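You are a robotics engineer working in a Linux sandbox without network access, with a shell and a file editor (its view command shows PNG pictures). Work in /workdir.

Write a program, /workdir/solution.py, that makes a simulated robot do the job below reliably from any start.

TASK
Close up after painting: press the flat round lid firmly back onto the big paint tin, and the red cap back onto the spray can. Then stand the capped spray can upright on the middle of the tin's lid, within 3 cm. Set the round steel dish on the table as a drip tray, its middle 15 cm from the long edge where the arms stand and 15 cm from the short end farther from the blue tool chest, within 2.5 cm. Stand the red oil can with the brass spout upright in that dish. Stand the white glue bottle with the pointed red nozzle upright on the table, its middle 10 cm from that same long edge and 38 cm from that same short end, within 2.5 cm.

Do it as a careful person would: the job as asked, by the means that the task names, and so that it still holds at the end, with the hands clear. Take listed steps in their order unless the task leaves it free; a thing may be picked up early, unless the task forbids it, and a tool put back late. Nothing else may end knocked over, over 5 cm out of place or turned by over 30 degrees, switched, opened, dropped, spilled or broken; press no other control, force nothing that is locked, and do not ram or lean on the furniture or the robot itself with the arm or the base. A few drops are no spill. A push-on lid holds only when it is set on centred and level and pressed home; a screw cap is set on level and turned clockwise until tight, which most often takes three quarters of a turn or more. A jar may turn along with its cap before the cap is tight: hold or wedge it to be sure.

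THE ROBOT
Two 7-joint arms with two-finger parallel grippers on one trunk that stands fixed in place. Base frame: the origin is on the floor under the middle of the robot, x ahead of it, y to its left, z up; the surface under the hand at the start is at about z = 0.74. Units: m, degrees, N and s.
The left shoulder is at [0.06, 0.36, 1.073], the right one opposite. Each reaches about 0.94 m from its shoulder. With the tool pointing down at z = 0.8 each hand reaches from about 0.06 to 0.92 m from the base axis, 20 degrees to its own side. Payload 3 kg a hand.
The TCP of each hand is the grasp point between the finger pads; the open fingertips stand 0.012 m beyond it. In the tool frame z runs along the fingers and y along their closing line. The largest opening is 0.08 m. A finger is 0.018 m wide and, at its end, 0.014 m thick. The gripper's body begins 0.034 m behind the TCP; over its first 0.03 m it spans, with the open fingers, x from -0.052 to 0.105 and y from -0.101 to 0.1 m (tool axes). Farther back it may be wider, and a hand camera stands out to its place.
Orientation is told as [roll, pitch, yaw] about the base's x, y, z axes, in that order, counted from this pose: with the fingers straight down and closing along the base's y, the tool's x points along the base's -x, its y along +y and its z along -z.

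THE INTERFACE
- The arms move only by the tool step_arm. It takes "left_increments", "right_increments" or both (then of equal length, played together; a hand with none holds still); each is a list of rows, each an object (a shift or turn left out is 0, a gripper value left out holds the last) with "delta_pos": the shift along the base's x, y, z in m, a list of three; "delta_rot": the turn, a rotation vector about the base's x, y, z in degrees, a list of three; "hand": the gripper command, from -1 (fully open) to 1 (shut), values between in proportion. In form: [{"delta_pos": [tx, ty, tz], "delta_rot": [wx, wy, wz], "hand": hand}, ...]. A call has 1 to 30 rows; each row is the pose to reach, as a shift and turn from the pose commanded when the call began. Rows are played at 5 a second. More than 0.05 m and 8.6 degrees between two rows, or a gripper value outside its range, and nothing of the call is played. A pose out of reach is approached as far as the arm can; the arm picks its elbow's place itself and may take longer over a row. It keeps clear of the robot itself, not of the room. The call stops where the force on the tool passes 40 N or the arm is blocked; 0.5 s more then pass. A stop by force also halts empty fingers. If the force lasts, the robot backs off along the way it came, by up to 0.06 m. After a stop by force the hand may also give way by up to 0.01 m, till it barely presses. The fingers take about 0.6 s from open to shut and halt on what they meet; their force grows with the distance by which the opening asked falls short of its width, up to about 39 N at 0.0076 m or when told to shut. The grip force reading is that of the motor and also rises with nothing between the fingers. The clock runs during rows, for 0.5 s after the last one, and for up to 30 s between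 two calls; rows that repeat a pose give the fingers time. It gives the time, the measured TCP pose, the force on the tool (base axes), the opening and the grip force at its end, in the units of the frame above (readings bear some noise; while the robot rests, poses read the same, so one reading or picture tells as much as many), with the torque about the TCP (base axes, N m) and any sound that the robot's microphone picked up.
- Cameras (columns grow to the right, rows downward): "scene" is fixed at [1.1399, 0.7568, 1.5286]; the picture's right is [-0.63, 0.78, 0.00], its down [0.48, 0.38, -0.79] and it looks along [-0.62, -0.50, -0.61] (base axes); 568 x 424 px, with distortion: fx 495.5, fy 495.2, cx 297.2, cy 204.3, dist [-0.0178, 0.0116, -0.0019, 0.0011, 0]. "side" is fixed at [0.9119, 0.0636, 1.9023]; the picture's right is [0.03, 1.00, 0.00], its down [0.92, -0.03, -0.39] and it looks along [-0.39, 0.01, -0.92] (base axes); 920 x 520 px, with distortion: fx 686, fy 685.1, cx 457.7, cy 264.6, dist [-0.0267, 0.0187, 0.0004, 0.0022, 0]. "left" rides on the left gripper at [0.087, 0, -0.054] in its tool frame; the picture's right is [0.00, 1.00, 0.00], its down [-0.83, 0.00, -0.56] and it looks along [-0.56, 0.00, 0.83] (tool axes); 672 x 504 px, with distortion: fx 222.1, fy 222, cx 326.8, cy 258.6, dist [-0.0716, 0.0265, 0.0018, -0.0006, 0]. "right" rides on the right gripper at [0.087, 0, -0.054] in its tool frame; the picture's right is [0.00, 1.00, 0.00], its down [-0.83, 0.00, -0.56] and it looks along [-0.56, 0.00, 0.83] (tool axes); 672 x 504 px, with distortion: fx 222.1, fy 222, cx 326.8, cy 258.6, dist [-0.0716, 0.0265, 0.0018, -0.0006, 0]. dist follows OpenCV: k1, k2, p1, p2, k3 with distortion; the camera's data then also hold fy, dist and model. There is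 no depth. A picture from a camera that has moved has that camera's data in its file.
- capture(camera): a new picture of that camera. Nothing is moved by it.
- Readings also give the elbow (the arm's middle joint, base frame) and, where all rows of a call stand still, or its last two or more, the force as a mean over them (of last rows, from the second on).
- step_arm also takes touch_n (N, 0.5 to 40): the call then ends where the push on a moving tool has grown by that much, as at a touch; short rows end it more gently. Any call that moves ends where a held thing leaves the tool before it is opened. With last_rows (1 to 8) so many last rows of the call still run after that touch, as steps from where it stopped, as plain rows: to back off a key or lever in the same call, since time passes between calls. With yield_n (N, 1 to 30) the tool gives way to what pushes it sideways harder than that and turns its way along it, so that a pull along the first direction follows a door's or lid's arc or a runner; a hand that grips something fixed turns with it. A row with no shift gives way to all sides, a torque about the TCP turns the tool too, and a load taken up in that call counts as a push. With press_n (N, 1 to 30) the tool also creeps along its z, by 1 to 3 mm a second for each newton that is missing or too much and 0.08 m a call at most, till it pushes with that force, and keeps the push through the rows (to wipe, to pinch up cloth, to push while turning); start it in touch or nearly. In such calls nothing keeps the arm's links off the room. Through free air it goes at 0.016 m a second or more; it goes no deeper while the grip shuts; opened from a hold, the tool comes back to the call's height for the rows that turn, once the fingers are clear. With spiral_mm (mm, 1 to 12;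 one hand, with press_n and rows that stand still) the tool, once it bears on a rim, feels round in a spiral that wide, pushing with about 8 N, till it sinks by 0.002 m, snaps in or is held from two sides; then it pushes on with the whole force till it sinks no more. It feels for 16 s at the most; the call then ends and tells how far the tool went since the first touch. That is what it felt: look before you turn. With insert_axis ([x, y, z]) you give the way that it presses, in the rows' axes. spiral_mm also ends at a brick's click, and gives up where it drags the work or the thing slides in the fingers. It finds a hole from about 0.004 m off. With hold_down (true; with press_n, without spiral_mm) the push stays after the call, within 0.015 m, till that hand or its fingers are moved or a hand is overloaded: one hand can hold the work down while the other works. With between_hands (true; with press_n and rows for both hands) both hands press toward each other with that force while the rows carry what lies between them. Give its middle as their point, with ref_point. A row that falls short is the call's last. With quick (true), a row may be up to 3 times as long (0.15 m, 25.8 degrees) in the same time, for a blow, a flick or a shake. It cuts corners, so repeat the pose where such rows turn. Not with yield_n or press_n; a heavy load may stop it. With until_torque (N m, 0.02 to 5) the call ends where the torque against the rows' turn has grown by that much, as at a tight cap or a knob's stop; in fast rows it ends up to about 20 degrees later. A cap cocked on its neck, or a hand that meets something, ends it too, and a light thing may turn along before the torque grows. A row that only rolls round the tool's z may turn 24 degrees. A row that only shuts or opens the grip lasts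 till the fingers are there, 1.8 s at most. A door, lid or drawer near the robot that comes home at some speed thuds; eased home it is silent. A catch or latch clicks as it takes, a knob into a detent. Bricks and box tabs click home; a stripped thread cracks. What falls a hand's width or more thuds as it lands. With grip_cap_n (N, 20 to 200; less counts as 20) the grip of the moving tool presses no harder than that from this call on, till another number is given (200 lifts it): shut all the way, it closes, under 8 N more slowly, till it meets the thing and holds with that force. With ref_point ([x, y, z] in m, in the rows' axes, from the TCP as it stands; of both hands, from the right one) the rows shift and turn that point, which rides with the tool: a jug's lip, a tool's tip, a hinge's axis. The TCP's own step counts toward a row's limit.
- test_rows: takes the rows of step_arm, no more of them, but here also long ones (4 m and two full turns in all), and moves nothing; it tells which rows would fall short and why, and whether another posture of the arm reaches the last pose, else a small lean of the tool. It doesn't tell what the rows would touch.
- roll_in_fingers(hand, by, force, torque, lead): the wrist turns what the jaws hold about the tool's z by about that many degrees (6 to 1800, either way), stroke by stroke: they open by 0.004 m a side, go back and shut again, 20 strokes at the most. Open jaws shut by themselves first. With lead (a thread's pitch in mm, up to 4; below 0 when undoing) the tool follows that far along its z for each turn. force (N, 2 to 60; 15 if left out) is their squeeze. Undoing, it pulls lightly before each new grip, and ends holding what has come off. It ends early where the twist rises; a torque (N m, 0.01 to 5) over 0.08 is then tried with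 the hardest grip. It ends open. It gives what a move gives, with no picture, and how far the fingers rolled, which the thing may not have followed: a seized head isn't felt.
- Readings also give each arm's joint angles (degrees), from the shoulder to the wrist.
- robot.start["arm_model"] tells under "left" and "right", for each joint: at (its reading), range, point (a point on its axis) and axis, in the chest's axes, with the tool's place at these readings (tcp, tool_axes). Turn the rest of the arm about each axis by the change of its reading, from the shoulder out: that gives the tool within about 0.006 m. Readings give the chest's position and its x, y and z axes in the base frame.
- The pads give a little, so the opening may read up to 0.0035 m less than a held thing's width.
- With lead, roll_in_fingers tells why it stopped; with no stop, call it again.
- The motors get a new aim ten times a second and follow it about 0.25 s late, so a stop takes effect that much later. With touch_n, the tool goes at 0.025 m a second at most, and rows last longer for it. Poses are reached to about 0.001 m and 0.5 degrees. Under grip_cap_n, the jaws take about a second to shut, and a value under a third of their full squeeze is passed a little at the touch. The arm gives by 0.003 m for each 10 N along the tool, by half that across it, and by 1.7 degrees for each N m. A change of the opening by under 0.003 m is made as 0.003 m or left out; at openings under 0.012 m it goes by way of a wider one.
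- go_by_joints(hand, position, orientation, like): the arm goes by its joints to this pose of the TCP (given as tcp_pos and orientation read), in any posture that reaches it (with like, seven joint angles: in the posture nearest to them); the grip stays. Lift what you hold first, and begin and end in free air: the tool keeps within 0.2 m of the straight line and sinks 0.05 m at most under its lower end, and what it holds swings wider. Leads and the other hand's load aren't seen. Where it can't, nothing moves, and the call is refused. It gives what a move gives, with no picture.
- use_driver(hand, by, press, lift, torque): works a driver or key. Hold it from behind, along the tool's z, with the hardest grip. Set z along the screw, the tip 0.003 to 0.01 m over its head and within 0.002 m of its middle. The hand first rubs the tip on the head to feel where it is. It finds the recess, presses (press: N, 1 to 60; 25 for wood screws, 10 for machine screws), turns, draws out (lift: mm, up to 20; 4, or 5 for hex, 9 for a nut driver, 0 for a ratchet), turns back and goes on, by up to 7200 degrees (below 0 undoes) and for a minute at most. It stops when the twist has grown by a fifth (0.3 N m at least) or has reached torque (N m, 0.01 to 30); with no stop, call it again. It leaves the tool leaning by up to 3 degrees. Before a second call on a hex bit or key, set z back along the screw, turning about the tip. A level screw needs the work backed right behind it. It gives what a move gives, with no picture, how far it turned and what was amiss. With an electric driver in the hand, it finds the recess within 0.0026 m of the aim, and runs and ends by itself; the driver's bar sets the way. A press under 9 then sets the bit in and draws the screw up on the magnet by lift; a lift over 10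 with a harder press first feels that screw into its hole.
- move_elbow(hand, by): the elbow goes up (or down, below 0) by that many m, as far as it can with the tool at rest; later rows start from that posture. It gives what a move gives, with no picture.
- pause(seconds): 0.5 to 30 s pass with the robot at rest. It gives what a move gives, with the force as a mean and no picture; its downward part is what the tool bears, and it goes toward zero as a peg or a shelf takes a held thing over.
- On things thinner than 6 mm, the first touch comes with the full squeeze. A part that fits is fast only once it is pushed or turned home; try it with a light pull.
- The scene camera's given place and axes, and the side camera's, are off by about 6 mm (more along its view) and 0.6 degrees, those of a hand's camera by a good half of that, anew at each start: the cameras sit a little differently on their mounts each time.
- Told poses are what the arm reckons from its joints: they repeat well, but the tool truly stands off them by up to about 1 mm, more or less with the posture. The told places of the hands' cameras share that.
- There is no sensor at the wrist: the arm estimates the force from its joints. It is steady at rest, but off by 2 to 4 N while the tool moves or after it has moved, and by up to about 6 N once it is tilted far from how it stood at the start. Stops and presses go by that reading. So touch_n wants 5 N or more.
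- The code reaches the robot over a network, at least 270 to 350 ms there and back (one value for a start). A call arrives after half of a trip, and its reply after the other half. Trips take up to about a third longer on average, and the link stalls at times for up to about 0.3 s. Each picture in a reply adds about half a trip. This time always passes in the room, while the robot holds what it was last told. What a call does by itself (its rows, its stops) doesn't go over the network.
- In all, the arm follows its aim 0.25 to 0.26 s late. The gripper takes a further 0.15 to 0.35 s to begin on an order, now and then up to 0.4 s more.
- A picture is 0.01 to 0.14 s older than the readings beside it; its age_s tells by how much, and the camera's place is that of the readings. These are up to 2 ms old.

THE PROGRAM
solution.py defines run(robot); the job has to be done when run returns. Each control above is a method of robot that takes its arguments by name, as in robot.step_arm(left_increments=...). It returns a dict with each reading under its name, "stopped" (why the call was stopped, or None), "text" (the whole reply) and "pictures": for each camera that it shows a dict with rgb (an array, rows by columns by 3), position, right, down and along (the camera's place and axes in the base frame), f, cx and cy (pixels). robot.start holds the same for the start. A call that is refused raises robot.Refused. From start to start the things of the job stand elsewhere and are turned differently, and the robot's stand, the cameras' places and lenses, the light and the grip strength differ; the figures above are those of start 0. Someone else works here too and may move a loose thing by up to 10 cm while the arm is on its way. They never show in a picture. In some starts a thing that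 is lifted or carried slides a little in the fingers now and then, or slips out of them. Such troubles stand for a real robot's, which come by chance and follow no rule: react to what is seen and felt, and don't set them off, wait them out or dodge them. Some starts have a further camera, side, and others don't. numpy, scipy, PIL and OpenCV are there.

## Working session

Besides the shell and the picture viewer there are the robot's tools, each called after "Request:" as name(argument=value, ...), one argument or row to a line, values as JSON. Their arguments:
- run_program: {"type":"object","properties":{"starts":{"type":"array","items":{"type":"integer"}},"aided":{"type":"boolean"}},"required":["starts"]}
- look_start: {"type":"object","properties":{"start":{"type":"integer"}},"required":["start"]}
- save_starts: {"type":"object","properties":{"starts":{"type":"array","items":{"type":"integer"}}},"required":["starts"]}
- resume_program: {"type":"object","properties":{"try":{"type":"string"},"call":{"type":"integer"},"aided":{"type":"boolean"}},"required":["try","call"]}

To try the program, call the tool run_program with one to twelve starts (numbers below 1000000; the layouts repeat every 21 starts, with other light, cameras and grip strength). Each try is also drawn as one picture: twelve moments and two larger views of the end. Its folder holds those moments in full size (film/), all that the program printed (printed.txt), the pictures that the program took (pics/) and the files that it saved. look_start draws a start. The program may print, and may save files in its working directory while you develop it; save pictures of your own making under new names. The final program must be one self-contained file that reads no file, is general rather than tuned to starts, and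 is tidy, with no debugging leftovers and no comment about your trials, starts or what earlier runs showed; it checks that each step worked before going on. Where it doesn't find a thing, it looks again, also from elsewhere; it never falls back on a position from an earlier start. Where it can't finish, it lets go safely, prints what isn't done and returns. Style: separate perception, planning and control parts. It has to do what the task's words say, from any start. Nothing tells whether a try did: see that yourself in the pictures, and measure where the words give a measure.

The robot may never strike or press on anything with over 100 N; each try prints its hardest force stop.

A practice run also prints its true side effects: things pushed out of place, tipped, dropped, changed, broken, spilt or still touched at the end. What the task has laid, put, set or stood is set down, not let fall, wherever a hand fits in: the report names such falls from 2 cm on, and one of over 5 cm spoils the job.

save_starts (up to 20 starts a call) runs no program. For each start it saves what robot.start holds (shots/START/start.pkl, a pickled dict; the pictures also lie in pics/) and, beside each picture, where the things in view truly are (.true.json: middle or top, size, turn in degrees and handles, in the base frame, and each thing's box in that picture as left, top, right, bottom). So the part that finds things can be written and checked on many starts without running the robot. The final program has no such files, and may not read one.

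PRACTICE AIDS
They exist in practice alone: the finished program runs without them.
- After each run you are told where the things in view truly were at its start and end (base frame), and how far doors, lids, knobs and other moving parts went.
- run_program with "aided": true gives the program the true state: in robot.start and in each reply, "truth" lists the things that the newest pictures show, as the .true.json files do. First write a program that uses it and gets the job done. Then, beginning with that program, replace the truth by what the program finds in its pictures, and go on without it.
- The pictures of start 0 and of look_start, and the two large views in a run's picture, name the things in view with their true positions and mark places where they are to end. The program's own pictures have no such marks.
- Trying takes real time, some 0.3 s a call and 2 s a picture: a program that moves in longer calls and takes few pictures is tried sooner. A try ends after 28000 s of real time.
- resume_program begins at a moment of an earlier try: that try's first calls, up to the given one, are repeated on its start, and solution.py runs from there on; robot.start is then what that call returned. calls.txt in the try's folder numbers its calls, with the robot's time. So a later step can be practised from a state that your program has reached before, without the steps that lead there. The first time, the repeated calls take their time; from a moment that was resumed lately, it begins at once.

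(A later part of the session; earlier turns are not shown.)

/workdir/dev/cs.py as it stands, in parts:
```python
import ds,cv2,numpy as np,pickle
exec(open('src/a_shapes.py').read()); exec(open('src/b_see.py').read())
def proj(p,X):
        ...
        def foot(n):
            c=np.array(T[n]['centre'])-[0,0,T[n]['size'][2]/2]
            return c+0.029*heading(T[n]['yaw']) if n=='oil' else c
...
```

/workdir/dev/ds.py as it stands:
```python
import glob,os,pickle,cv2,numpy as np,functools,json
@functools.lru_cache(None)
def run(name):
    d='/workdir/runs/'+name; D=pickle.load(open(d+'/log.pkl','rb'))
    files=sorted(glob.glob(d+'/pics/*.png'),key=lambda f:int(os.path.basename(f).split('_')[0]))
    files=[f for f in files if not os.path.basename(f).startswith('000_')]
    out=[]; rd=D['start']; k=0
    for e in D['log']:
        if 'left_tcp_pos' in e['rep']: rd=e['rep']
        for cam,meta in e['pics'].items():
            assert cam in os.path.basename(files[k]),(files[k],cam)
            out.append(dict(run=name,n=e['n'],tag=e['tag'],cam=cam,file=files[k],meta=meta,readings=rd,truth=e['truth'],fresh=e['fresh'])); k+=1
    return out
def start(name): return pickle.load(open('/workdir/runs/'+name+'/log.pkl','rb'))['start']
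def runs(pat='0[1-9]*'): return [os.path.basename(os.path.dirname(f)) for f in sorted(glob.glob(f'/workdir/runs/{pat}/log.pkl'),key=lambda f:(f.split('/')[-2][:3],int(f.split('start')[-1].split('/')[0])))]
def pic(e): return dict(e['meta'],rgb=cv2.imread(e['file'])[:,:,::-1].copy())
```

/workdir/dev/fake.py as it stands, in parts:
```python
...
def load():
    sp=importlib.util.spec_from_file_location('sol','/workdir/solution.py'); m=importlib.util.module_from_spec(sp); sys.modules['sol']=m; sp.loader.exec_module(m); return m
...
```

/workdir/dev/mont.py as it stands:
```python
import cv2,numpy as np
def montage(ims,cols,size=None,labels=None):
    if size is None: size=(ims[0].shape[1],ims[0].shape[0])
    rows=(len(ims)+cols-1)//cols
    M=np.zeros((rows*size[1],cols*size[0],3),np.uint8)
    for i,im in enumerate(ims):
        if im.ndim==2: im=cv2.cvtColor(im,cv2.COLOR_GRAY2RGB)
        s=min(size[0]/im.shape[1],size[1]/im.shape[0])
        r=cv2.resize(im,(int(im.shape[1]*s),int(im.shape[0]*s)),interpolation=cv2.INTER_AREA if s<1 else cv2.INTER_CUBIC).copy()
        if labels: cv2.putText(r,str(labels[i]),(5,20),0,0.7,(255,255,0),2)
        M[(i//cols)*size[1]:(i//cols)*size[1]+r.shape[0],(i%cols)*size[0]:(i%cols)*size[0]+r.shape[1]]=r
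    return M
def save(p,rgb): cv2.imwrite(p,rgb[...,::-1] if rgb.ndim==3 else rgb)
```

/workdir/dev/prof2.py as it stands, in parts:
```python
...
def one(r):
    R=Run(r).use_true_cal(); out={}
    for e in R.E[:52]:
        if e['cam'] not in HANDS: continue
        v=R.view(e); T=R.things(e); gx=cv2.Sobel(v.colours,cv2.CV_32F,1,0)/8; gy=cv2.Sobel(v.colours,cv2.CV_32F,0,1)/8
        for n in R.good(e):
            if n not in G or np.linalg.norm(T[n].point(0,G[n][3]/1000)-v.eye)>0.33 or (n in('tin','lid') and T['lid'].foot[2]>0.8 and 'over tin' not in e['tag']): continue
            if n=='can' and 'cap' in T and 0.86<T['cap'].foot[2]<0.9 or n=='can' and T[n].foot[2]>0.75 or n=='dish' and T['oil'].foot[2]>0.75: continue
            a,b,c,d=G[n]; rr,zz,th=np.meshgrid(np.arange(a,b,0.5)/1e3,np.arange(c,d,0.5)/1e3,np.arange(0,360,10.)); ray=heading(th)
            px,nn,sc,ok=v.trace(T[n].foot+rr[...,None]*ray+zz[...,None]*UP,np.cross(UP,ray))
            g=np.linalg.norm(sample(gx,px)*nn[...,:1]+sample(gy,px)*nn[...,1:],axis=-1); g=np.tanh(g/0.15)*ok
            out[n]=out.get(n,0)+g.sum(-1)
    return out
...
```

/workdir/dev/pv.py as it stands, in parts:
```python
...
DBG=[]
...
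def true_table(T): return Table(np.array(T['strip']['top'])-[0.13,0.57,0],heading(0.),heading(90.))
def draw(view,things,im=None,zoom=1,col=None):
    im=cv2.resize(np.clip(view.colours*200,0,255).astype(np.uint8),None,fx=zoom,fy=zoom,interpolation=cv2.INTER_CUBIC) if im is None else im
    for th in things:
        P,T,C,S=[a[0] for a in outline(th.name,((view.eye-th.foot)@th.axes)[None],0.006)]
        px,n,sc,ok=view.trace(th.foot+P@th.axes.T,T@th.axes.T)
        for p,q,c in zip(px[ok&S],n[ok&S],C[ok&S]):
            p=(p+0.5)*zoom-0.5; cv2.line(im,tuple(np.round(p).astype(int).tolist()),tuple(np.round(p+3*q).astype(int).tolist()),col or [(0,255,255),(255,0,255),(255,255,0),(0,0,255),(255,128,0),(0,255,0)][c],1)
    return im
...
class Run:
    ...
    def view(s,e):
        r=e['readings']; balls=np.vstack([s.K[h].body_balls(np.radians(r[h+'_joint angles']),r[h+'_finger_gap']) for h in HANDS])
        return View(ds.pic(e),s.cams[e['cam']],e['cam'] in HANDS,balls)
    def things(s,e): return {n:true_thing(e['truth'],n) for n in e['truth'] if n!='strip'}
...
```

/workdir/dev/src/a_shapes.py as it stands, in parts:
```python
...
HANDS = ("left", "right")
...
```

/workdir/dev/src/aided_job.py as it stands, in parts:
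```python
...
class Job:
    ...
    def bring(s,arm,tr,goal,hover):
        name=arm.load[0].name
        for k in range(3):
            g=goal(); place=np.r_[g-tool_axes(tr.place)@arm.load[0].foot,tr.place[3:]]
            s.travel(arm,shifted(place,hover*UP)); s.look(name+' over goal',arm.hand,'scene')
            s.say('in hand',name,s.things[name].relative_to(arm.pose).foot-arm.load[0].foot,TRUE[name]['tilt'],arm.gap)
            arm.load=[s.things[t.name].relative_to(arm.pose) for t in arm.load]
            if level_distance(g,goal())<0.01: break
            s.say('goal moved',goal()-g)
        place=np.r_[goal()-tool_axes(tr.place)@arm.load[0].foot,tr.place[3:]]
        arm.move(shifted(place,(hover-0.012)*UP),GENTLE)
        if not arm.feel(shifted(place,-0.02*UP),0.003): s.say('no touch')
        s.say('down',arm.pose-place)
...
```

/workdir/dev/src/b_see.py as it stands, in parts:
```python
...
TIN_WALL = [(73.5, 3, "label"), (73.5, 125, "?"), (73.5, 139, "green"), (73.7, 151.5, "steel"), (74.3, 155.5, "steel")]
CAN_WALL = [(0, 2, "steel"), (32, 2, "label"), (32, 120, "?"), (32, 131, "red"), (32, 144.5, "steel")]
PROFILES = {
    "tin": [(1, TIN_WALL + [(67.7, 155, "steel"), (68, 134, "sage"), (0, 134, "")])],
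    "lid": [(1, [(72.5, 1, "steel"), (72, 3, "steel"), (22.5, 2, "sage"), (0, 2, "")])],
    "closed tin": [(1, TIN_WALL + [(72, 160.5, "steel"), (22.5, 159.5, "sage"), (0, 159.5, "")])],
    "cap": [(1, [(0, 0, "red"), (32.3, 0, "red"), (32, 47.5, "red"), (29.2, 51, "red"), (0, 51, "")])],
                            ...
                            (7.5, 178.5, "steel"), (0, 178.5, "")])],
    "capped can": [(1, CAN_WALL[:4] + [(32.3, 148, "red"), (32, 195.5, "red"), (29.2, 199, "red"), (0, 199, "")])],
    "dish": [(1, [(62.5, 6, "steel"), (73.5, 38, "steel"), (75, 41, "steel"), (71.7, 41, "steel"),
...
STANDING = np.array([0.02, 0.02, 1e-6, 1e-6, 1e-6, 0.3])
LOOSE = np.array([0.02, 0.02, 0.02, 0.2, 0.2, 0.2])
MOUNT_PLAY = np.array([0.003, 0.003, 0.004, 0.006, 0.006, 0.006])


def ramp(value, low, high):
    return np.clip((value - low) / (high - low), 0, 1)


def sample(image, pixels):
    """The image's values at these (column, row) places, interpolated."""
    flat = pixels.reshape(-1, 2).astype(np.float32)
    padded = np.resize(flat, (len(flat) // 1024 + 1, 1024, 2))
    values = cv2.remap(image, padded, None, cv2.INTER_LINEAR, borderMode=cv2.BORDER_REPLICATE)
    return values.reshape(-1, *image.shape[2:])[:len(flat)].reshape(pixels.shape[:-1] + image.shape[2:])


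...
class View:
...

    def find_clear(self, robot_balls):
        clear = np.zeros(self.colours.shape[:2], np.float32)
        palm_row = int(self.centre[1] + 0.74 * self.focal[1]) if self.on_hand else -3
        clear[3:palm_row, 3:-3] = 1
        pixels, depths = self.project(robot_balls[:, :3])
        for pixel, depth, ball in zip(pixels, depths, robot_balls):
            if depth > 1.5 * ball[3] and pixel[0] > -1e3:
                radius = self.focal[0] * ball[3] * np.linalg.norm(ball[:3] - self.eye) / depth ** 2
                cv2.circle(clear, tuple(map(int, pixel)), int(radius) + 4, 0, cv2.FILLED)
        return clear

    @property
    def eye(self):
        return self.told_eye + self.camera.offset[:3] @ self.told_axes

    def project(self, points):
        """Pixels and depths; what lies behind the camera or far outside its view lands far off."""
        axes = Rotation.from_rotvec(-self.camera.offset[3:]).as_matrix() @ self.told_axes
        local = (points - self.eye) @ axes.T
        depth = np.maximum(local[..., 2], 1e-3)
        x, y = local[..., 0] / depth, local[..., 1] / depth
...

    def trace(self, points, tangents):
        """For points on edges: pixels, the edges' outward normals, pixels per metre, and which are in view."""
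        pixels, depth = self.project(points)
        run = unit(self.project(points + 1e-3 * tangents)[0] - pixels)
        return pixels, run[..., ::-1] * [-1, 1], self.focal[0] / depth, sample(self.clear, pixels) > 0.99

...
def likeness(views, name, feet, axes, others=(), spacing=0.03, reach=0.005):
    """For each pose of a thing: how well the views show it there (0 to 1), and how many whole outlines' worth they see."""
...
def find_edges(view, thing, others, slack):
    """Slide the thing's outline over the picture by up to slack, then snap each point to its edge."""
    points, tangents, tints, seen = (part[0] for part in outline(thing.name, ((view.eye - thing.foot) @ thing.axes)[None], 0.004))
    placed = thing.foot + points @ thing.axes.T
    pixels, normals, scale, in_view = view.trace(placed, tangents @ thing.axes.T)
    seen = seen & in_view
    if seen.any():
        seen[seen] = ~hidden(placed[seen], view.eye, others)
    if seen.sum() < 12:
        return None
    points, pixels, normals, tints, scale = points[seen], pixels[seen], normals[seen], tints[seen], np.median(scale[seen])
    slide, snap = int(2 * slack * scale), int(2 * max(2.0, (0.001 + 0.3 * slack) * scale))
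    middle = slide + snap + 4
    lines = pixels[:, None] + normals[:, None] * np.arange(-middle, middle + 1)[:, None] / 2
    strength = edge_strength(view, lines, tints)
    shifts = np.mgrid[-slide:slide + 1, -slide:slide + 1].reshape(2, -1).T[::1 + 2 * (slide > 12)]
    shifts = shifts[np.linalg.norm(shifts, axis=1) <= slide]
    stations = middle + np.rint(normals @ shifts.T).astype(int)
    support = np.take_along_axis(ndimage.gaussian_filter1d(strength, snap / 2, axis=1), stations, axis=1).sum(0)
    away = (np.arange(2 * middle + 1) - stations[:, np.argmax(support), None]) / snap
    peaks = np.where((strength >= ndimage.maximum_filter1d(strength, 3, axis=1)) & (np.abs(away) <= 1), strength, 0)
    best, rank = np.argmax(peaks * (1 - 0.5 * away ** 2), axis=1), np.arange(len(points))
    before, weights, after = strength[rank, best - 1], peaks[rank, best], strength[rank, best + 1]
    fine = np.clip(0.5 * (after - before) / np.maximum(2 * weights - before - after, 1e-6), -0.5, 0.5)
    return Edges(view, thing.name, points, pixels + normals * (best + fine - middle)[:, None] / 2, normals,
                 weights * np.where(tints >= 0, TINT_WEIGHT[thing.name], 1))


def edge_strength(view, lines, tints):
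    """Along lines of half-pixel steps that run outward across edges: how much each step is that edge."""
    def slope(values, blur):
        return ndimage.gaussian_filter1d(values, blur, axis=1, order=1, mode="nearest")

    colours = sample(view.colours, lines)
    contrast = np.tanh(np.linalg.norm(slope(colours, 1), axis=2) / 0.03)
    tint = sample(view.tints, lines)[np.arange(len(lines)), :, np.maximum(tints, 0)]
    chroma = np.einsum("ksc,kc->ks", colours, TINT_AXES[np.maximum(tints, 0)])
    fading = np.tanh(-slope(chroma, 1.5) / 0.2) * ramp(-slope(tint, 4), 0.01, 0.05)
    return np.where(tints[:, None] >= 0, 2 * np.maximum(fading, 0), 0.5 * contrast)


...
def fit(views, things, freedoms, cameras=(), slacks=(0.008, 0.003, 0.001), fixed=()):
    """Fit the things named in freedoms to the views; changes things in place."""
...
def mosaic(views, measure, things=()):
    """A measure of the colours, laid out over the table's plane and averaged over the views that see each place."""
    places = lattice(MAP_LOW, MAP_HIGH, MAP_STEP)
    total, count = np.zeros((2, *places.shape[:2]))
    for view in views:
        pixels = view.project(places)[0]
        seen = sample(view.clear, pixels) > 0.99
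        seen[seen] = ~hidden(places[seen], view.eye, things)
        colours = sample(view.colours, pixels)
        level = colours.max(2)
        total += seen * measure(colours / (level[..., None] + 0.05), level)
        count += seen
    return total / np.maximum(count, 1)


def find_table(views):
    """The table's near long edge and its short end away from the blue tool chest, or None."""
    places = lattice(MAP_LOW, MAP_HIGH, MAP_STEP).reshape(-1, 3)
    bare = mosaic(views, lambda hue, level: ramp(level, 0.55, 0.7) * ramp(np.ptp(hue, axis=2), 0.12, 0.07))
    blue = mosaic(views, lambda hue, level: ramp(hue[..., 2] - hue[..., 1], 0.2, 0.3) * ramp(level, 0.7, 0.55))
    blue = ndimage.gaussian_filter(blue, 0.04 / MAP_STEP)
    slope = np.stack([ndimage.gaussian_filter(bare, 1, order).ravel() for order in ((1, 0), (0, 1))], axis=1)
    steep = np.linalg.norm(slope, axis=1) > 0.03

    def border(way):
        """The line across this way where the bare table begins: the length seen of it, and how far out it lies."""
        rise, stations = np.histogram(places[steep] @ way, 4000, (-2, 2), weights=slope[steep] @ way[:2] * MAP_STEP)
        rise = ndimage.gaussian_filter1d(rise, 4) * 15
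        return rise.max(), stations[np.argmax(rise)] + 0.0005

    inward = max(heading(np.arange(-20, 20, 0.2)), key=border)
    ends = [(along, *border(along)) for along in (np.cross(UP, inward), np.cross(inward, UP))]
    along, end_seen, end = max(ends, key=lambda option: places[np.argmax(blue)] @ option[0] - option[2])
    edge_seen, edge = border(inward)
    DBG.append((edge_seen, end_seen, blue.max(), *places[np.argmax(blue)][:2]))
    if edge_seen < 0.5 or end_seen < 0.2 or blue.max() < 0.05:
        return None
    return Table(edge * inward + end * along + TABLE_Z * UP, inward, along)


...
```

```bash
cd /workdir/dev; python3 - <<'E'
s=open('src/b_see.py').read()
s=s.replace("bare = mosaic(views, lambda hue, level: ramp(level, 0.55, 0.7) * ramp(np.ptp(hue, axis=2), 0.12, 0.07))","bare = mosaic(views, lambda hue, level: ramp(level * hue.min(2), 0.2, 0.9))")
s=s.replace("np.arange(-20, 20, 0.2)","np.arange(-20, 20, 0.1)")
open('src/b_see.py','w').write(s)
p=open('pv.py').read()
p+='''    def self_cal(s,side=True):
        import os
        f=f'/tmp/self_{s.name}.pkl'
        if not os.path.exists(f):
            V=[s.view(e) for e in s.E[:10]]; th=pickle.load(open(f'/tmp/coarse_{s.name}.pkl','rb'))
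            fit(V,th,{n:STANDING for n in th},list(s.cams.values()),(0.008,0.004,0.002,0.001))
            pickle.dump(({c:k.offset for c,k in s.cams.items()},th,find_table(V),DBG[-1]),open(f,'wb'))
        off,s.found,s.table,s.dbg=pickle.load(open(f,'rb'))
        for c,o in off.items(): s.cams[c].offset=o
        return s
'''
open('pv.py','w').write(p)
E
cat > s5.py <<'E'
from pv import *
from multiprocessing import Pool
def joined(T,e,tin,can):
    T=dict(T)
    if tin: T['closed tin']=replace(T.pop('tin'),name='closed tin'); T.pop('lid')
    if can: T['capped can']=replace(T.pop('can'),name='capped can'); T.pop('cap')
    return T
def job(rn):
    R=Run(rn).self_cal(); out=[]; rng=np.random.default_rng(0)
    print(rn,1000*(R.table.corner-true_table(R.E[9]['truth']).corner)[:2],np.round(R.dbg,2))
    for e in R.E[10:]:
        if e['cam'] not in HANDS or ' ' not in e['tag']: continue
        n,what=e['tag'].split(' ',1)
        if e['truth'][n]['tilt']>8: continue
        T=joined(R.things(e),e,n!='lid',n not in('lid','cap') or e['tag']=='cap left')
        if n=='can' or e['tag']=='cap left': n='capped can'
        free={n:LOOSE if 'over' in what else STANDING}
        sup={'cap':'can','capped can':'closed tin','oil':'dish','lid':'tin'}.get(n)
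        if sup and what in('over goal','over tin','laid','on tin','pressed'): free[sup]=STANDING
        th=dict(T)
        for k in free: th[k]=replace(T[k],foot=T[k].foot+rng.uniform(-0.003,0.003,3)*[1,1,free[k] is LOOSE])
        V=[R.view(e)]; fit(V,th,free)
        for k in free:
            f,si=likeness(V,k,th[k].foot[None],th[k].axes[None],[o for o in th.values() if o.name!=k],0.008,0.004)
            out.append(((e['tag'],k),[*(1000*(th[k].foot-T[k].foot)),th[k].tilt-e['truth'][k.split()[-1]]['tilt'],f[0],si[0]]))
        if len(free)==2: out.append(((e['tag'],'rel'),np.subtract(out[-2][1],out[-1][1])))
    return out
with Pool(2) as p: out=sum(p.map(job,ds.runs('01[01]*'),1),[])
np.set_printoptions(precision=1,floatmode='fixed')
for key in dict(out):
    A=np.array([v for k,v in out if k==key])
    print(f'{key[0]:15s}{key[1]:11s}{len(A):3d} mean',A[:,:4].mean(0),'sd',A[:,:4].std(0),'max',np.abs(A[:,:4]).max(0),f'score {A[:,4].min():.2f} {np.median(A[:,4]):.2f} sight {A[:,5].min():.2f} {np.median(A[:,5]):.2f}')
E
export OMP_NUM_THREADS=1 OPENBLAS_NUM_THREADS=1; time python3 s5.py
```

```text
010_start1 [ 4.2088 -5.7428] [1.17 0.49 0.91 1.43 1.56]
010_start3 [ 3.7523 -7.9881] [1.36 0.36 0.71 1.43 1.58]
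011_start6 [ 3.2124 -7.8318] [1.15 0.42 0.64 1.4  1.55]
011_start7 [  3.6585 -10.9732] [1.06 0.41 0.94 1.45 1.56]
011_start10 [ 3.1181 -3.7446] [1.22 0.42 0.83 1.48 1.7 ]
011_start11 [ 0.7899 -7.1652] [1.18 0.41 0.83 1.38 1.53]
011_start13 [ 0.7952 -4.1652] [1.29 0.49 0.74 1.39 1.53]
011_start15 [ 2.5 -6.5] [0.9  0.45 0.29 1.3  1.44]
010_start2 [ 3.1198 -4.7446] [1.16 0.42 0.79 1.42 1.58]
011_start4 [ 1.1233 -6.7481] [1.11 0.48 0.83 1.4  1.57]
011_start5 [ 4.2124 -7.83  ] [1.16 0.42 0.61 1.4  1.55]
011_start8 [ 4.1198 -4.7429] [1.15 0.39 0.79 1.43 1.59]
011_start9 [ 4.9303 -8.9843] [1.11 0.4  0.88 1.43 1.56]
011_start12 [ 4.0908 -4.9875] [1.05 0.57 0.94 1.42 1.52]
011_start14 [ 2.5 -7.5] [1.15 0.47 0.79 1.38 1.53]
lid hover      lid         15 mean [ 1.1 -0.3 -1.8  0.7] sd [0.6 0.5 0.8 0.2] max [2.3 0.9 3.1 1.1] score 0.71 0.82 sight 1.00 1.00
lid dragged    lid         32 mean [-2.5  0.1 -0.0  0.0] sd [5.1 0.6 0.0 0.0] max [13.0  1.4  0.0  0.0] score 0.24 0.84 sight 1.00 1.00
lid prepinch   lid         15 mean [9.4 4.3 0.0 0.0] sd [39.1 10.4  0.0  0.0] max [82.9 19.8  0.0  0.0] score 0.35 0.67 sight 1.00 1.00
lid over tin   lid         15 mean [ 16.9 -20.8   0.8   0.9] sd [11.5 14.8  3.3  2.0] max [28.9 45.6 10.0  8.0] score 0.14 0.64 sight 0.63 0.85
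lid over tin   tin         15 mean [-1.1  1.3 -0.0  0.0] sd [0.9 0.9 0.0 0.0] max [2.9 3.2 0.0 0.0] score 0.49 0.61 sight 0.85 0.87
lid over tin   rel         15 mean [ 17.9 -22.1   0.8   0.9] sd [11.9 15.0  3.3  2.0] max [31.8 46.9 10.0  8.0] score -0.51 0.02 sight -0.22 -0.04
lid laid       lid         15 mean [ 3.6 -4.2 -0.0 -4.8] sd [34.9 15.6  0.0  3.0] max [64.8 29.6  0.0  8.0] score 0.08 0.40 sight 0.59 1.00
lid laid       tin         15 mean [-1.2  0.9 -0.0  0.0] sd [0.8 0.9 0.0 0.0] max [3.2 2.6 0.0 0.0] score 0.42 0.56 sight 0.42 0.81
lid laid       rel         15 mean [ 4.7 -5.1  0.0 -4.8] sd [35.1 15.9  0.0  3.0] max [66.5 30.4  0.0  8.0] score -0.45 -0.13 sight -0.41 0.19
lid on tin     lid         96 mean [ 0.5 -0.2  0.0 -0.7] sd [0.4 0.6 0.0 2.1] max [1.5 1.5 0.0 8.0] score 0.77 0.96 sight 1.00 1.00
lid on tin     tin         96 mean [ 1.6  0.8 -0.0  0.0] sd [1.7 1.3 0.0 0.0] max [4.3 3.8 0.0 0.0] score 0.27 0.51 sight 0.16 0.34
lid on tin     rel         96 mean [-1.1 -1.0  0.0 -0.8] sd [1.6 1.4 0.0 2.1] max [4.4 4.2 0.0 8.0] score 0.17 0.45 sight 0.48 0.66
cap hover      cap         15 mean [ 0.4 -0.2 -0.3  1.9] sd [0.8 1.0 0.6 0.7] max [1.5 2.3 1.3 3.3] score 0.76 0.91 sight 1.00 1.00
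cap gripped    cap         15 mean [ 0.6 -0.2  0.0  0.0] sd [0.9 0.7 0.0 0.0] max [2.1 1.7 0.0 0.0] score 0.55 0.82 sight 0.41 0.46
cap over goal  cap         15 mean [ 0.2 -0.2  0.8  1.6] sd [3.2 1.7 4.6 1.6] max [11.2  4.4 17.4  5.8] score 0.51 0.72 sight 0.33 0.46
cap over goal  can         15 mean [ 1.0 -0.6 -0.0  0.0] sd [0.7 0.9 0.0 0.0] max [2.2 2.1 0.0 0.0] score 0.41 0.46 sight 0.75 0.79
cap over goal  rel         15 mean [-0.8  0.4  0.8  1.6] sd [3.1 1.3 4.6 1.6] max [12.2  3.5 17.4  5.8] score -0.00 0.29 sight -0.46 -0.32
cap left       capped can  15 mean [ 0.6 -0.4 -0.0  0.0] sd [0.7 0.7 0.0 0.0] max [1.8 1.9 0.0 0.0] score 0.57 0.73 sight 1.00 1.00
can hover      capped can  17 mean [ 1.0 -0.3 -1.0  0.8] sd [1.8 1.1 0.9 0.6] max [4.2 2.4 2.2 3.1] score 0.10 0.70 sight 0.88 1.00
can gripped    capped can  17 mean [ 1.7 -0.7 -0.0 -0.1] sd [2.8 1.4 0.0 0.2] max [10.1  5.5  0.0  1.0] score 0.15 0.67 sight 0.61 0.64
can over goal  capped can  13 mean [-0.4 -0.4  5.8  0.6] sd [2.0 1.8 9.3 0.6] max [ 5.4  5.9 30.9  2.3] score 0.67 0.77 sight 0.51 0.59
can over goal  closed tin  13 mean [ 2.2 -0.6 -0.0  0.0] sd [2.6 0.8 0.0 0.0] max [6.1 2.1 0.0 0.0] score 0.13 0.50 sight 0.15 0.63
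can over goal  rel         13 mean [-2.6  0.3  5.8  0.6] sd [3.6 2.1 9.3 0.6] max [ 6.9  5.7 30.9  2.3] score 0.21 0.29 sight -0.18 -0.04
can left       capped can  13 mean [ 0.4 -0.4 -0.0 -0.1] sd [0.9 0.6 0.0 0.3] max [1.9 1.2 0.0 1.0] score 0.72 0.76 sight 0.89 1.00
dish hover     dish        16 mean [ 0.2 -0.2 -0.1  0.6] sd [2.3 0.9 0.7 0.2] max [8.3 1.7 1.3 1.2] score 0.79 0.86 sight 0.98 1.00
dish gripped   dish        15 mean [ 1.9  1.4  0.0 -0.6] sd [1.4 4.0 0.0 0.5] max [5.6 8.2 0.0 1.0] score 0.50 0.62 sight 0.73 0.77
dish over goal dish        15 mean [ 1.3  0.4 -0.4 -0.2] sd [1.5 2.7 1.4 0.6] max [4.9 6.0 3.1 1.2] score 0.53 0.60 sight 0.73 0.76
dish left      dish        15 mean [ 0.4 -0.2  0.0  0.0] sd [0.7 0.9 0.0 0.0] max [1.6 1.7 0.0 0.0] score 0.79 0.86 sight 1.00 1.00
oil hover      oil         16 mean [ 0.7  0.0 -0.8  0.7] sd [1.0 1.1 0.8 0.4] max [2.8 2.3 2.7 1.3] score 0.52 0.58 sight 1.00 1.00
oil gripped    oil         16 mean [ 0.3 -0.2 -0.0  0.0] sd [1.0 0.6 0.0 0.0] max [2.3 1.3 0.0 0.0] score 0.44 0.56 sight 0.77 0.80
oil over goal  oil         15 mean [ 1.7  0.4 -0.2  0.7] sd [1.9 1.3 0.8 0.7] max [7.2 3.8 1.5 1.6] score 0.46 0.56 sight 0.77 0.80
oil over goal  dish        15 mean [ 0.1 -0.2 -0.0  0.0] sd [0.6 0.8 0.0 0.0] max [1.2 1.7 0.0 0.0] score 0.61 0.70 sight 0.41 0.58
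oil over goal  rel         15 mean [ 1.6  0.6 -0.2  0.7] sd [1.9 1.4 0.8 0.7] max [7.1 5.5 1.5 1.6] score -0.24 -0.15 sight 0.14 0.19
oil left       oil         15 mean [ 1.0 -0.1 -0.0  0.0] sd [1.1 0.7 0.0 0.0] max [3.1 1.7 0.0 0.0] score 0.47 0.56 sight 0.87 0.88
glue hover     glue        16 mean [-0.7  0.3  0.4  0.7] sd [1.8 1.3 0.8 0.3] max [4.4 2.8 2.7 1.2] score 0.61 0.67 sight 0.90 0.94
glue gripped   glue        16 mean [0.3 0.4 0.0 0.0] sd [1.7 1.2 0.0 0.0] max [3.3 3.2 0.0 0.0] score 0.47 0.52 sight 0.70 0.76
glue over goal glue        14 mean [0.1 0.2 0.8 0.9] sd [1.6 1.1 1.0 0.4] max [3.5 1.9 3.5 1.8] score 0.44 0.50 sight 0.44 0.77
glue left      glue        14 mean [ 0.4 -0.4  0.0  0.0] sd [0.8 1.4 0.0 0.0] max [2.0 2.7 0.0 0.0] score 0.52 0.68 sight 0.91 0.95
lid pressed    lid         62 mean [ 0.8 -0.2  0.0 -0.0] sd [0.5 0.5 0.0 0.2] max [1.9 1.2 0.0 1.0] score 0.88 0.96 sight 0.95 0.96
lid pressed    tin         62 mean [1.4 0.4 0.0 0.0] sd [2.5 1.1 0.0 0.0] max [9.0 5.6 0.0 0.0] score 0.16 0.40 sight 0.08 0.46
lid pressed    rel         62 mean [-0.7 -0.6  0.0 -0.0] sd [2.5 1.3 0.0 0.2] max [7.3 5.0 0.0 1.0] score 0.39 0.55 sight 0.47 0.50
real	1m4.818s
user	2m2.291s
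sys	0m2.227s
```

```bash
cd /workdir/dev; cat > s6.py <<'E'
from pv import *
# usage: tags(comma) runs...
ims=[];lab=[]
for rn in sys.argv[2:]:
    R=Run(rn).self_cal()
    for tag in sys.argv[1].split(','):
        e=[e for e in R.E if e['tag']==tag and e['cam'] in HANDS][-1]
        n=tag.split()[0]; T=R.things(e)
        if n=='can': T['capped can']=replace(T.pop('can'),name='capped can'); T.pop('cap'); n='capped can'
        th=dict(T); v=R.view(e); fit([v],th,{n:LOOSE if ' over' in tag else STANDING})
        im=draw(v,[T[n]],col=(0,255,0)); im=draw(v,[th[n]],im,col=(255,0,255)); ims.append(im[60:440,130:540]); lab.append(str((1000*(th[n].foot-T[n].foot)).round(0)))
save('v/a.png',montage(ims,4,None,lab))
E
export OMP_NUM_THREADS=1 OPENBLAS_NUM_THREADS=1; python3 s6.py "lid dragged,lid prepinch,lid over tin,lid laid" 010_start1 011_start5 011_start8
```

```text
(no output)
```

View /workdir/dev/v/a.png

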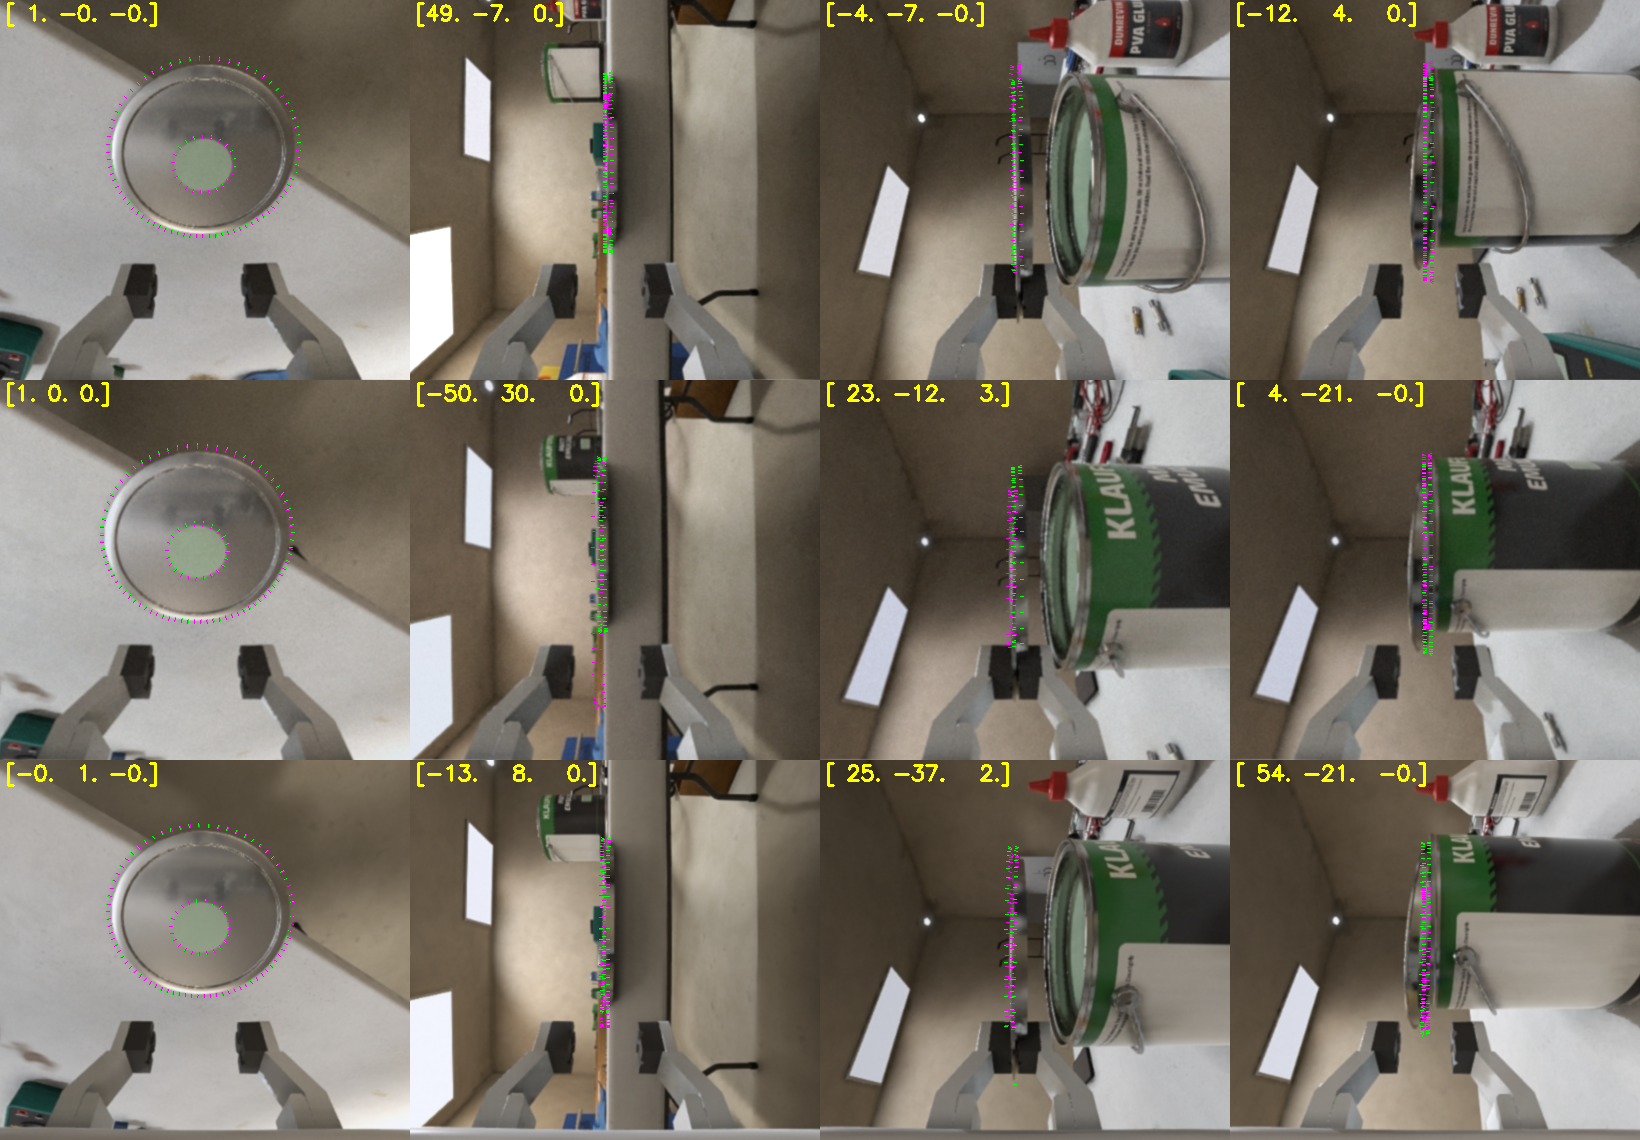

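```bash
cd /workdir/dev; cat > s7.py <<'E'
from pv import *
# worst cases per tag
res={}
for rn in ds.runs('01[01]*'):
    R=Run(rn).self_cal(); rng=np.random.default_rng(0)
    for tag in sys.argv[1].split(','):
      for e in [e for e in R.E if e['tag']==tag and e['cam'] in HANDS]:
        n=tag.split()[0]; T=R.things(e)
        if n=='can': T['capped can']=replace(T.pop('can'),name='capped can'); T.pop('cap'); n='capped can'
        th=dict(T); v=R.view(e); th[n]=replace(T[n],foot=T[n].foot+rng.uniform(-0.003,0.003,3)*[1,1,' over' in tag]); fit([v],th,{n:LOOSE if ' over' in tag else STANDING})
        im=draw(v,[T[n]],col=(0,255,0)); im=draw(v,[th[n]],im,col=(255,0,255)); d=1000*(th[n].foot-T[n].foot)
        res.setdefault(tag,[]).append((np.linalg.norm(d),im[60:440,130:540],rn[9:]+str(d.round(0))+str(e['truth'][tag.split()[0]]['tilt'])))
out=[r for k in res for r in sorted(res[k],key=lambda r:-r[0])[:4]]
save('v/a.png',montage([r[1] for r in out],4,None,[r[2] for r in out]))
E
export OMP_NUM_THREADS=1 OPENBLAS_NUM_THREADS=1; python3 s7.py "lid dragged,cap over goal,can over goal"
```

```text
(no output)
```

View /workdir/dev/v/a.png

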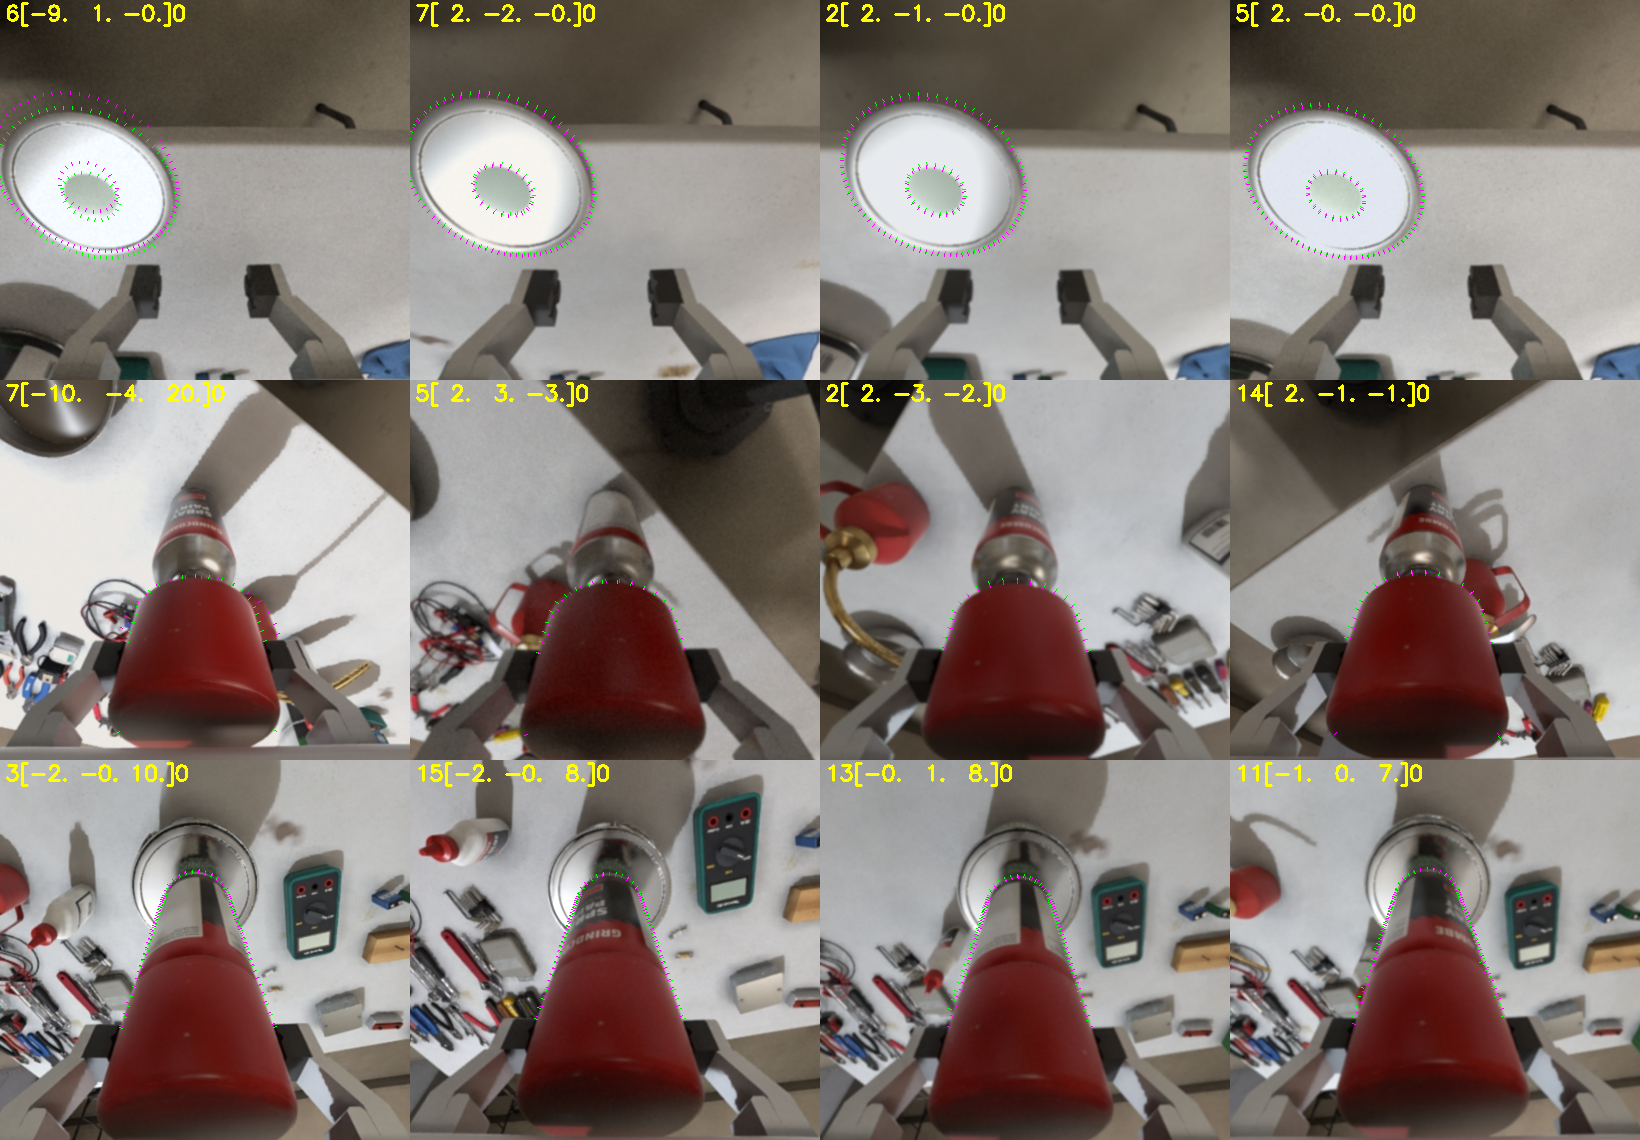

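```bash
cd /workdir/dev; python3 - <<'E'
s=open('src/b_see.py').read()
a=s.index('    def find_clear'); b=s.index('    @property\n    def eye')
s=s[:a]+'''    def find_clear(self, robot_balls):
        """How far each pixel sees before it meets the robot."""
        clear = np.zeros(self.colours.shape[:2], np.float32)
        clear[3:-3, 3:-3] = 10
        if self.on_hand:
            clear[int(self.centre[1] + 0.74 * self.focal[1]):] = 0
        pixels, depths = self.project(robot_balls[:, :3])
        ranges, robot = np.linalg.norm(robot_balls[:, :3] - self.eye, axis=1), clear.copy()
        for ball in np.argsort(-ranges):
            if depths[ball] > 1.5 * robot_balls[ball, 3] and pixels[ball, 0] > -1e3:
                radius = self.focal[0] * robot_balls[ball, 3] * ranges[ball] / depths[ball] ** 2
                cv2.circle(robot, tuple(map(int, pixels[ball])), int(radius) + 4, ranges[ball], cv2.FILLED)
        return np.minimum(clear, robot)

'''+s[b:]
s=s.replace('''    def trace(self''','''    def sees(self, points, pixels):
        return sample(self.clear, pixels) > np.linalg.norm(points - self.eye, axis=-1)

    def trace(self''')
s=s.replace("self.focal[0] / depth, sample(self.clear, pixels) > 0.99","self.focal[0] / depth, self.sees(points, pixels)")
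s=s.replace("seen = sample(view.clear, pixels) > 0.99","seen = view.sees(places, pixels)")
s=s.replace("    points, pixels, normals, tints, scale = points[seen], pixels[seen], normals[seen], tints[seen], np.median(scale[seen])\n",
"    points, pixels, normals, tints = points[seen], pixels[seen], normals[seen], tints[seen]\n    doubt, scale = np.hypot(0.8, DOUBT * scale[seen]), np.median(scale[seen])\n")
s=s.replace("[:, None] / 2, normals,\n","[:, None] / 2, normals / doubt[:, None],\n")
s=s.replace("2 * np.maximum(fading, 0), 0.5 * contrast)","2 * np.maximum(fading, 0) * contrast ** CP + CB * contrast, 0.5 * contrast)")
s=s.replace('(72, 3, "steel"), (22.5, 2, "sage")','(71.5, 3, "steel"), (64, 2.5, "face"), (22.5, 2, "sage")')
s=s.replace('(72, 160.5, "steel"), (22.5','(71.5, 160.5, "steel"), (64, 160, "face"), (22.5')
s=s.replace('CAN_WALL = [(0, 2, "steel"), (32, 2, "label")','CAN_WALL = [(0, 4, "steel"), (32, 4, "label")')
s=s.replace("LOOSE = np.array([0.02, 0.02, 0.02, 0.2, 0.2, 0.2])","LOOSE = np.array([0.02, 0.02, 0.02, 0.2, 0.2, 0.2])\nimport os\nDOUBT, CP, CB, LS = eval(os.environ.get('P','0.0007,0.5,0.15,0.1')); LOOSE=LOOSE*LS")
open('src/b_see.py','w').write(s)
p=open('s5.py').read()
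p=p.replace("LOOSE if 'over' in what","LOOSE if what.startswith('over')").replace("    print(rn,1000","    #print(rn,1000").replace("if e['truth'][n]['tilt']>8: continue","if e['truth'][n]['tilt']>8 or what in('prepinch','laid','over tin','gripped','pressed') or e['truth']['cap']['tilt']>8: continue").replace("if len(free)==2:","if len(free)==2 and n=='cap':")
open('s5.py','w').write(p)
E
export OMP_NUM_THREADS=1 OPENBLAS_NUM_THREADS=1; time python3 s5.py;  P=0.0007,0,0,0.1 python3 s5.py | egrep "over goal|dragged"
```

```text
lid hover      lid         15 mean [ 0.3 -0.1 -0.0  0.0] sd [0.4 0.5 0.0 0.0] max [1.2 0.8 0.0 0.0] score 0.72 0.83 sight 1.00 1.00
lid dragged    lid         32 mean [ 0.6  0.1 -0.0  0.0] sd [0.8 0.8 0.0 0.0] max [2.0 2.2 0.0 0.0] score 0.51 0.83 sight 1.00 1.00
lid on tin     lid         96 mean [ 0.6 -0.2 -0.0 -0.7] sd [0.5 0.7 0.0 2.1] max [1.5 3.2 0.0 8.0] score 0.78 0.93 sight 1.00 1.00
lid on tin     tin         96 mean [ 1.5  1.0 -0.0  0.0] sd [1.5 1.3 0.0 0.0] max [4.5 3.7 0.0 0.0] score 0.23 0.52 sight 0.15 0.37
cap hover      cap         15 mean [ 0.8 -0.4 -0.0  0.0] sd [0.8 0.7 0.0 0.0] max [2.2 1.8 0.0 0.0] score 0.79 0.90 sight 1.00 1.00
cap over goal  cap         15 mean [ 0.5 -0.2  0.3  0.3] sd [0.9 0.7 0.7 0.4] max [2.1 2.1 1.8 0.8] score 0.51 0.80 sight 0.66 0.71
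cap over goal  can         15 mean [ 1.0 -0.6 -0.0  0.0] sd [0.7 0.9 0.0 0.0] max [2.2 2.2 0.0 0.0] score 0.41 0.46 sight 0.75 0.79
cap over goal  rel         15 mean [-0.5  0.3  0.3  0.3] sd [0.4 0.8 0.7 0.4] max [1.1 1.5 1.8 0.8] score 0.04 0.38 sight -0.14 -0.08
cap left       capped can  15 mean [ 0.6 -0.4 -0.0  0.0] sd [0.7 0.7 0.0 0.0] max [1.8 1.7 0.0 0.0] score 0.57 0.73 sight 1.00 1.00
can hover      capped can  15 mean [ 0.6 -0.2 -0.0  0.0] sd [0.6 0.6 0.0 0.0] max [1.7 1.3 0.0 0.0] score 0.58 0.70 sight 0.91 1.00
can over goal  capped can  13 mean [-0.2 -0.2  1.5  0.4] sd [1.8 0.9 1.6 0.5] max [5.4 1.8 4.1 1.5] score 0.79 0.83 sight 0.75 0.79
can over goal  closed tin  13 mean [ 1.7 -0.3 -0.0  0.0] sd [1.7 1.0 0.0 0.0] max [4.7 1.9 0.0 0.0] score 0.26 0.51 sight 0.18 0.64
can left       capped can  13 mean [ 0.4 -0.4 -0.0 -0.1] sd [0.9 0.6 0.0 0.3] max [1.8 1.2 0.0 1.0] score 0.72 0.76 sight 0.89 1.00
dish hover     dish        13 mean [ 0.3 -0.4  0.0  0.0] sd [0.8 0.9 0.0 0.0] max [1.5 1.8 0.0 0.0] score 0.79 0.86 sight 1.00 1.00
dish over goal dish        13 mean [-0.4  0.7  0.3 -0.3] sd [1.4 1.9 1.3 0.3] max [2.8 4.1 3.1 0.9] score 0.46 0.58 sight 0.76 0.81
dish left      dish        13 mean [ 0.3 -0.2  0.0  0.0] sd [0.6 0.9 0.0 0.0] max [1.1 1.6 0.0 0.0] score 0.80 0.86 sight 1.00 1.00
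oil hover      oil         14 mean [ 0.2 -0.3 -0.0  0.0] sd [1.2 0.8 0.0 0.0] max [2.6 1.5 0.0 0.0] score 0.53 0.60 sight 1.00 1.00
oil over goal  oil         13 mean [ 1.1  0.1 -0.2 -0.1] sd [1.5 1.0 0.9 0.8] max [4.6 1.9 1.6 1.9] score 0.53 0.59 sight 0.80 0.83
oil over goal  dish        13 mean [-0.1 -0.1 -0.0  0.0] sd [0.6 0.8 0.0 0.0] max [1.2 1.7 0.0 0.0] score 0.62 0.69 sight 0.40 0.59
oil left       oil         13 mean [ 0.9 -0.2  0.0  0.0] sd [1.0 0.6 0.0 0.0] max [3.0 1.1 0.0 0.0] score 0.47 0.56 sight 0.87 0.88
glue hover     glue        15 mean [ 0.1 -0.0  0.0  0.0] sd [0.7 1.2 0.0 0.0] max [1.2 2.4 0.0 0.0] score 0.62 0.67 sight 0.91 0.95
glue over goal glue        13 mean [-0.4  0.3  0.5  0.6] sd [1.5 1.1 1.2 0.3] max [3.3 2.3 4.3 1.3] score 0.43 0.58 sight 0.81 0.88
glue left      glue        13 mean [ 0.4 -0.5  0.0  0.0] sd [0.8 1.4 0.0 0.0] max [1.9 2.7 0.0 0.0] score 0.52 0.67 sight 0.91 0.94
lid dragged    lid         32 mean [ 0.5  0.1 -0.0  0.0] sd [0.7 0.8 0.0 0.0] max [1.7 1.7 0.0 0.0] score 0.51 0.83 sight 1.00 1.00
cap over goal  cap         15 mean [ 0.5 -0.2  0.3  0.2] sd [0.9 0.8 0.8 0.4] max [2.1 2.1 1.8 0.7] score 0.51 0.81 sight 0.66 0.71
cap over goal  can         15 mean [ 1.0 -0.6 -0.0  0.0] sd [0.7 0.9 0.0 0.0] max [2.2 2.1 0.0 0.0] score 0.41 0.46 sight 0.75 0.79
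cap over goal  rel         15 mean [-0.5  0.4  0.3  0.2] sd [0.4 0.7 0.8 0.4] max [1.1 1.5 1.8 0.7] score 0.05 0.38 sight -0.14 -0.08
can over goal  capped can  13 mean [-0.2 -0.2  1.4  0.4] sd [2.0 0.9 1.4 0.5] max [6.1 2.1 3.0 1.8] score 0.79 0.83 sight 0.75 0.79
can over goal  closed tin  13 mean [ 1.8 -0.4 -0.0  0.0] sd [1.6 0.9 0.0 0.0] max [4.8 1.9 0.0 0.0] score 0.29 0.51 sight 0.17 0.64
dish over goal dish        13 mean [-0.4  0.7  0.3 -0.3] sd [1.4 1.9 1.3 0.3] max [2.8 4.1 3.1 0.9] score 0.46 0.58 sight 0.76 0.81
oil over goal  oil         13 mean [ 1.1  0.1 -0.2 -0.1] sd [1.4 1.0 0.9 0.9] max [4.3 2.0 1.7 2.1] score 0.54 0.59 sight 0.81 0.83
oil over goal  dish        13 mean [-0.1 -0.1 -0.0  0.0] sd [0.6 0.8 0.0 0.0] max [1.2 1.7 0.0 0.0] score 0.62 0.70 sight 0.41 0.59
glue over goal glue        13 mean [-0.4  0.4  0.8  0.6] sd [1.4 1.1 1.5 0.3] max [3.2 2.1 4.4 1.1] score 0.42 0.58 sight 0.81 0.88
real	0m15.217s
user	0m27.570s
sys	0m0.730s
```

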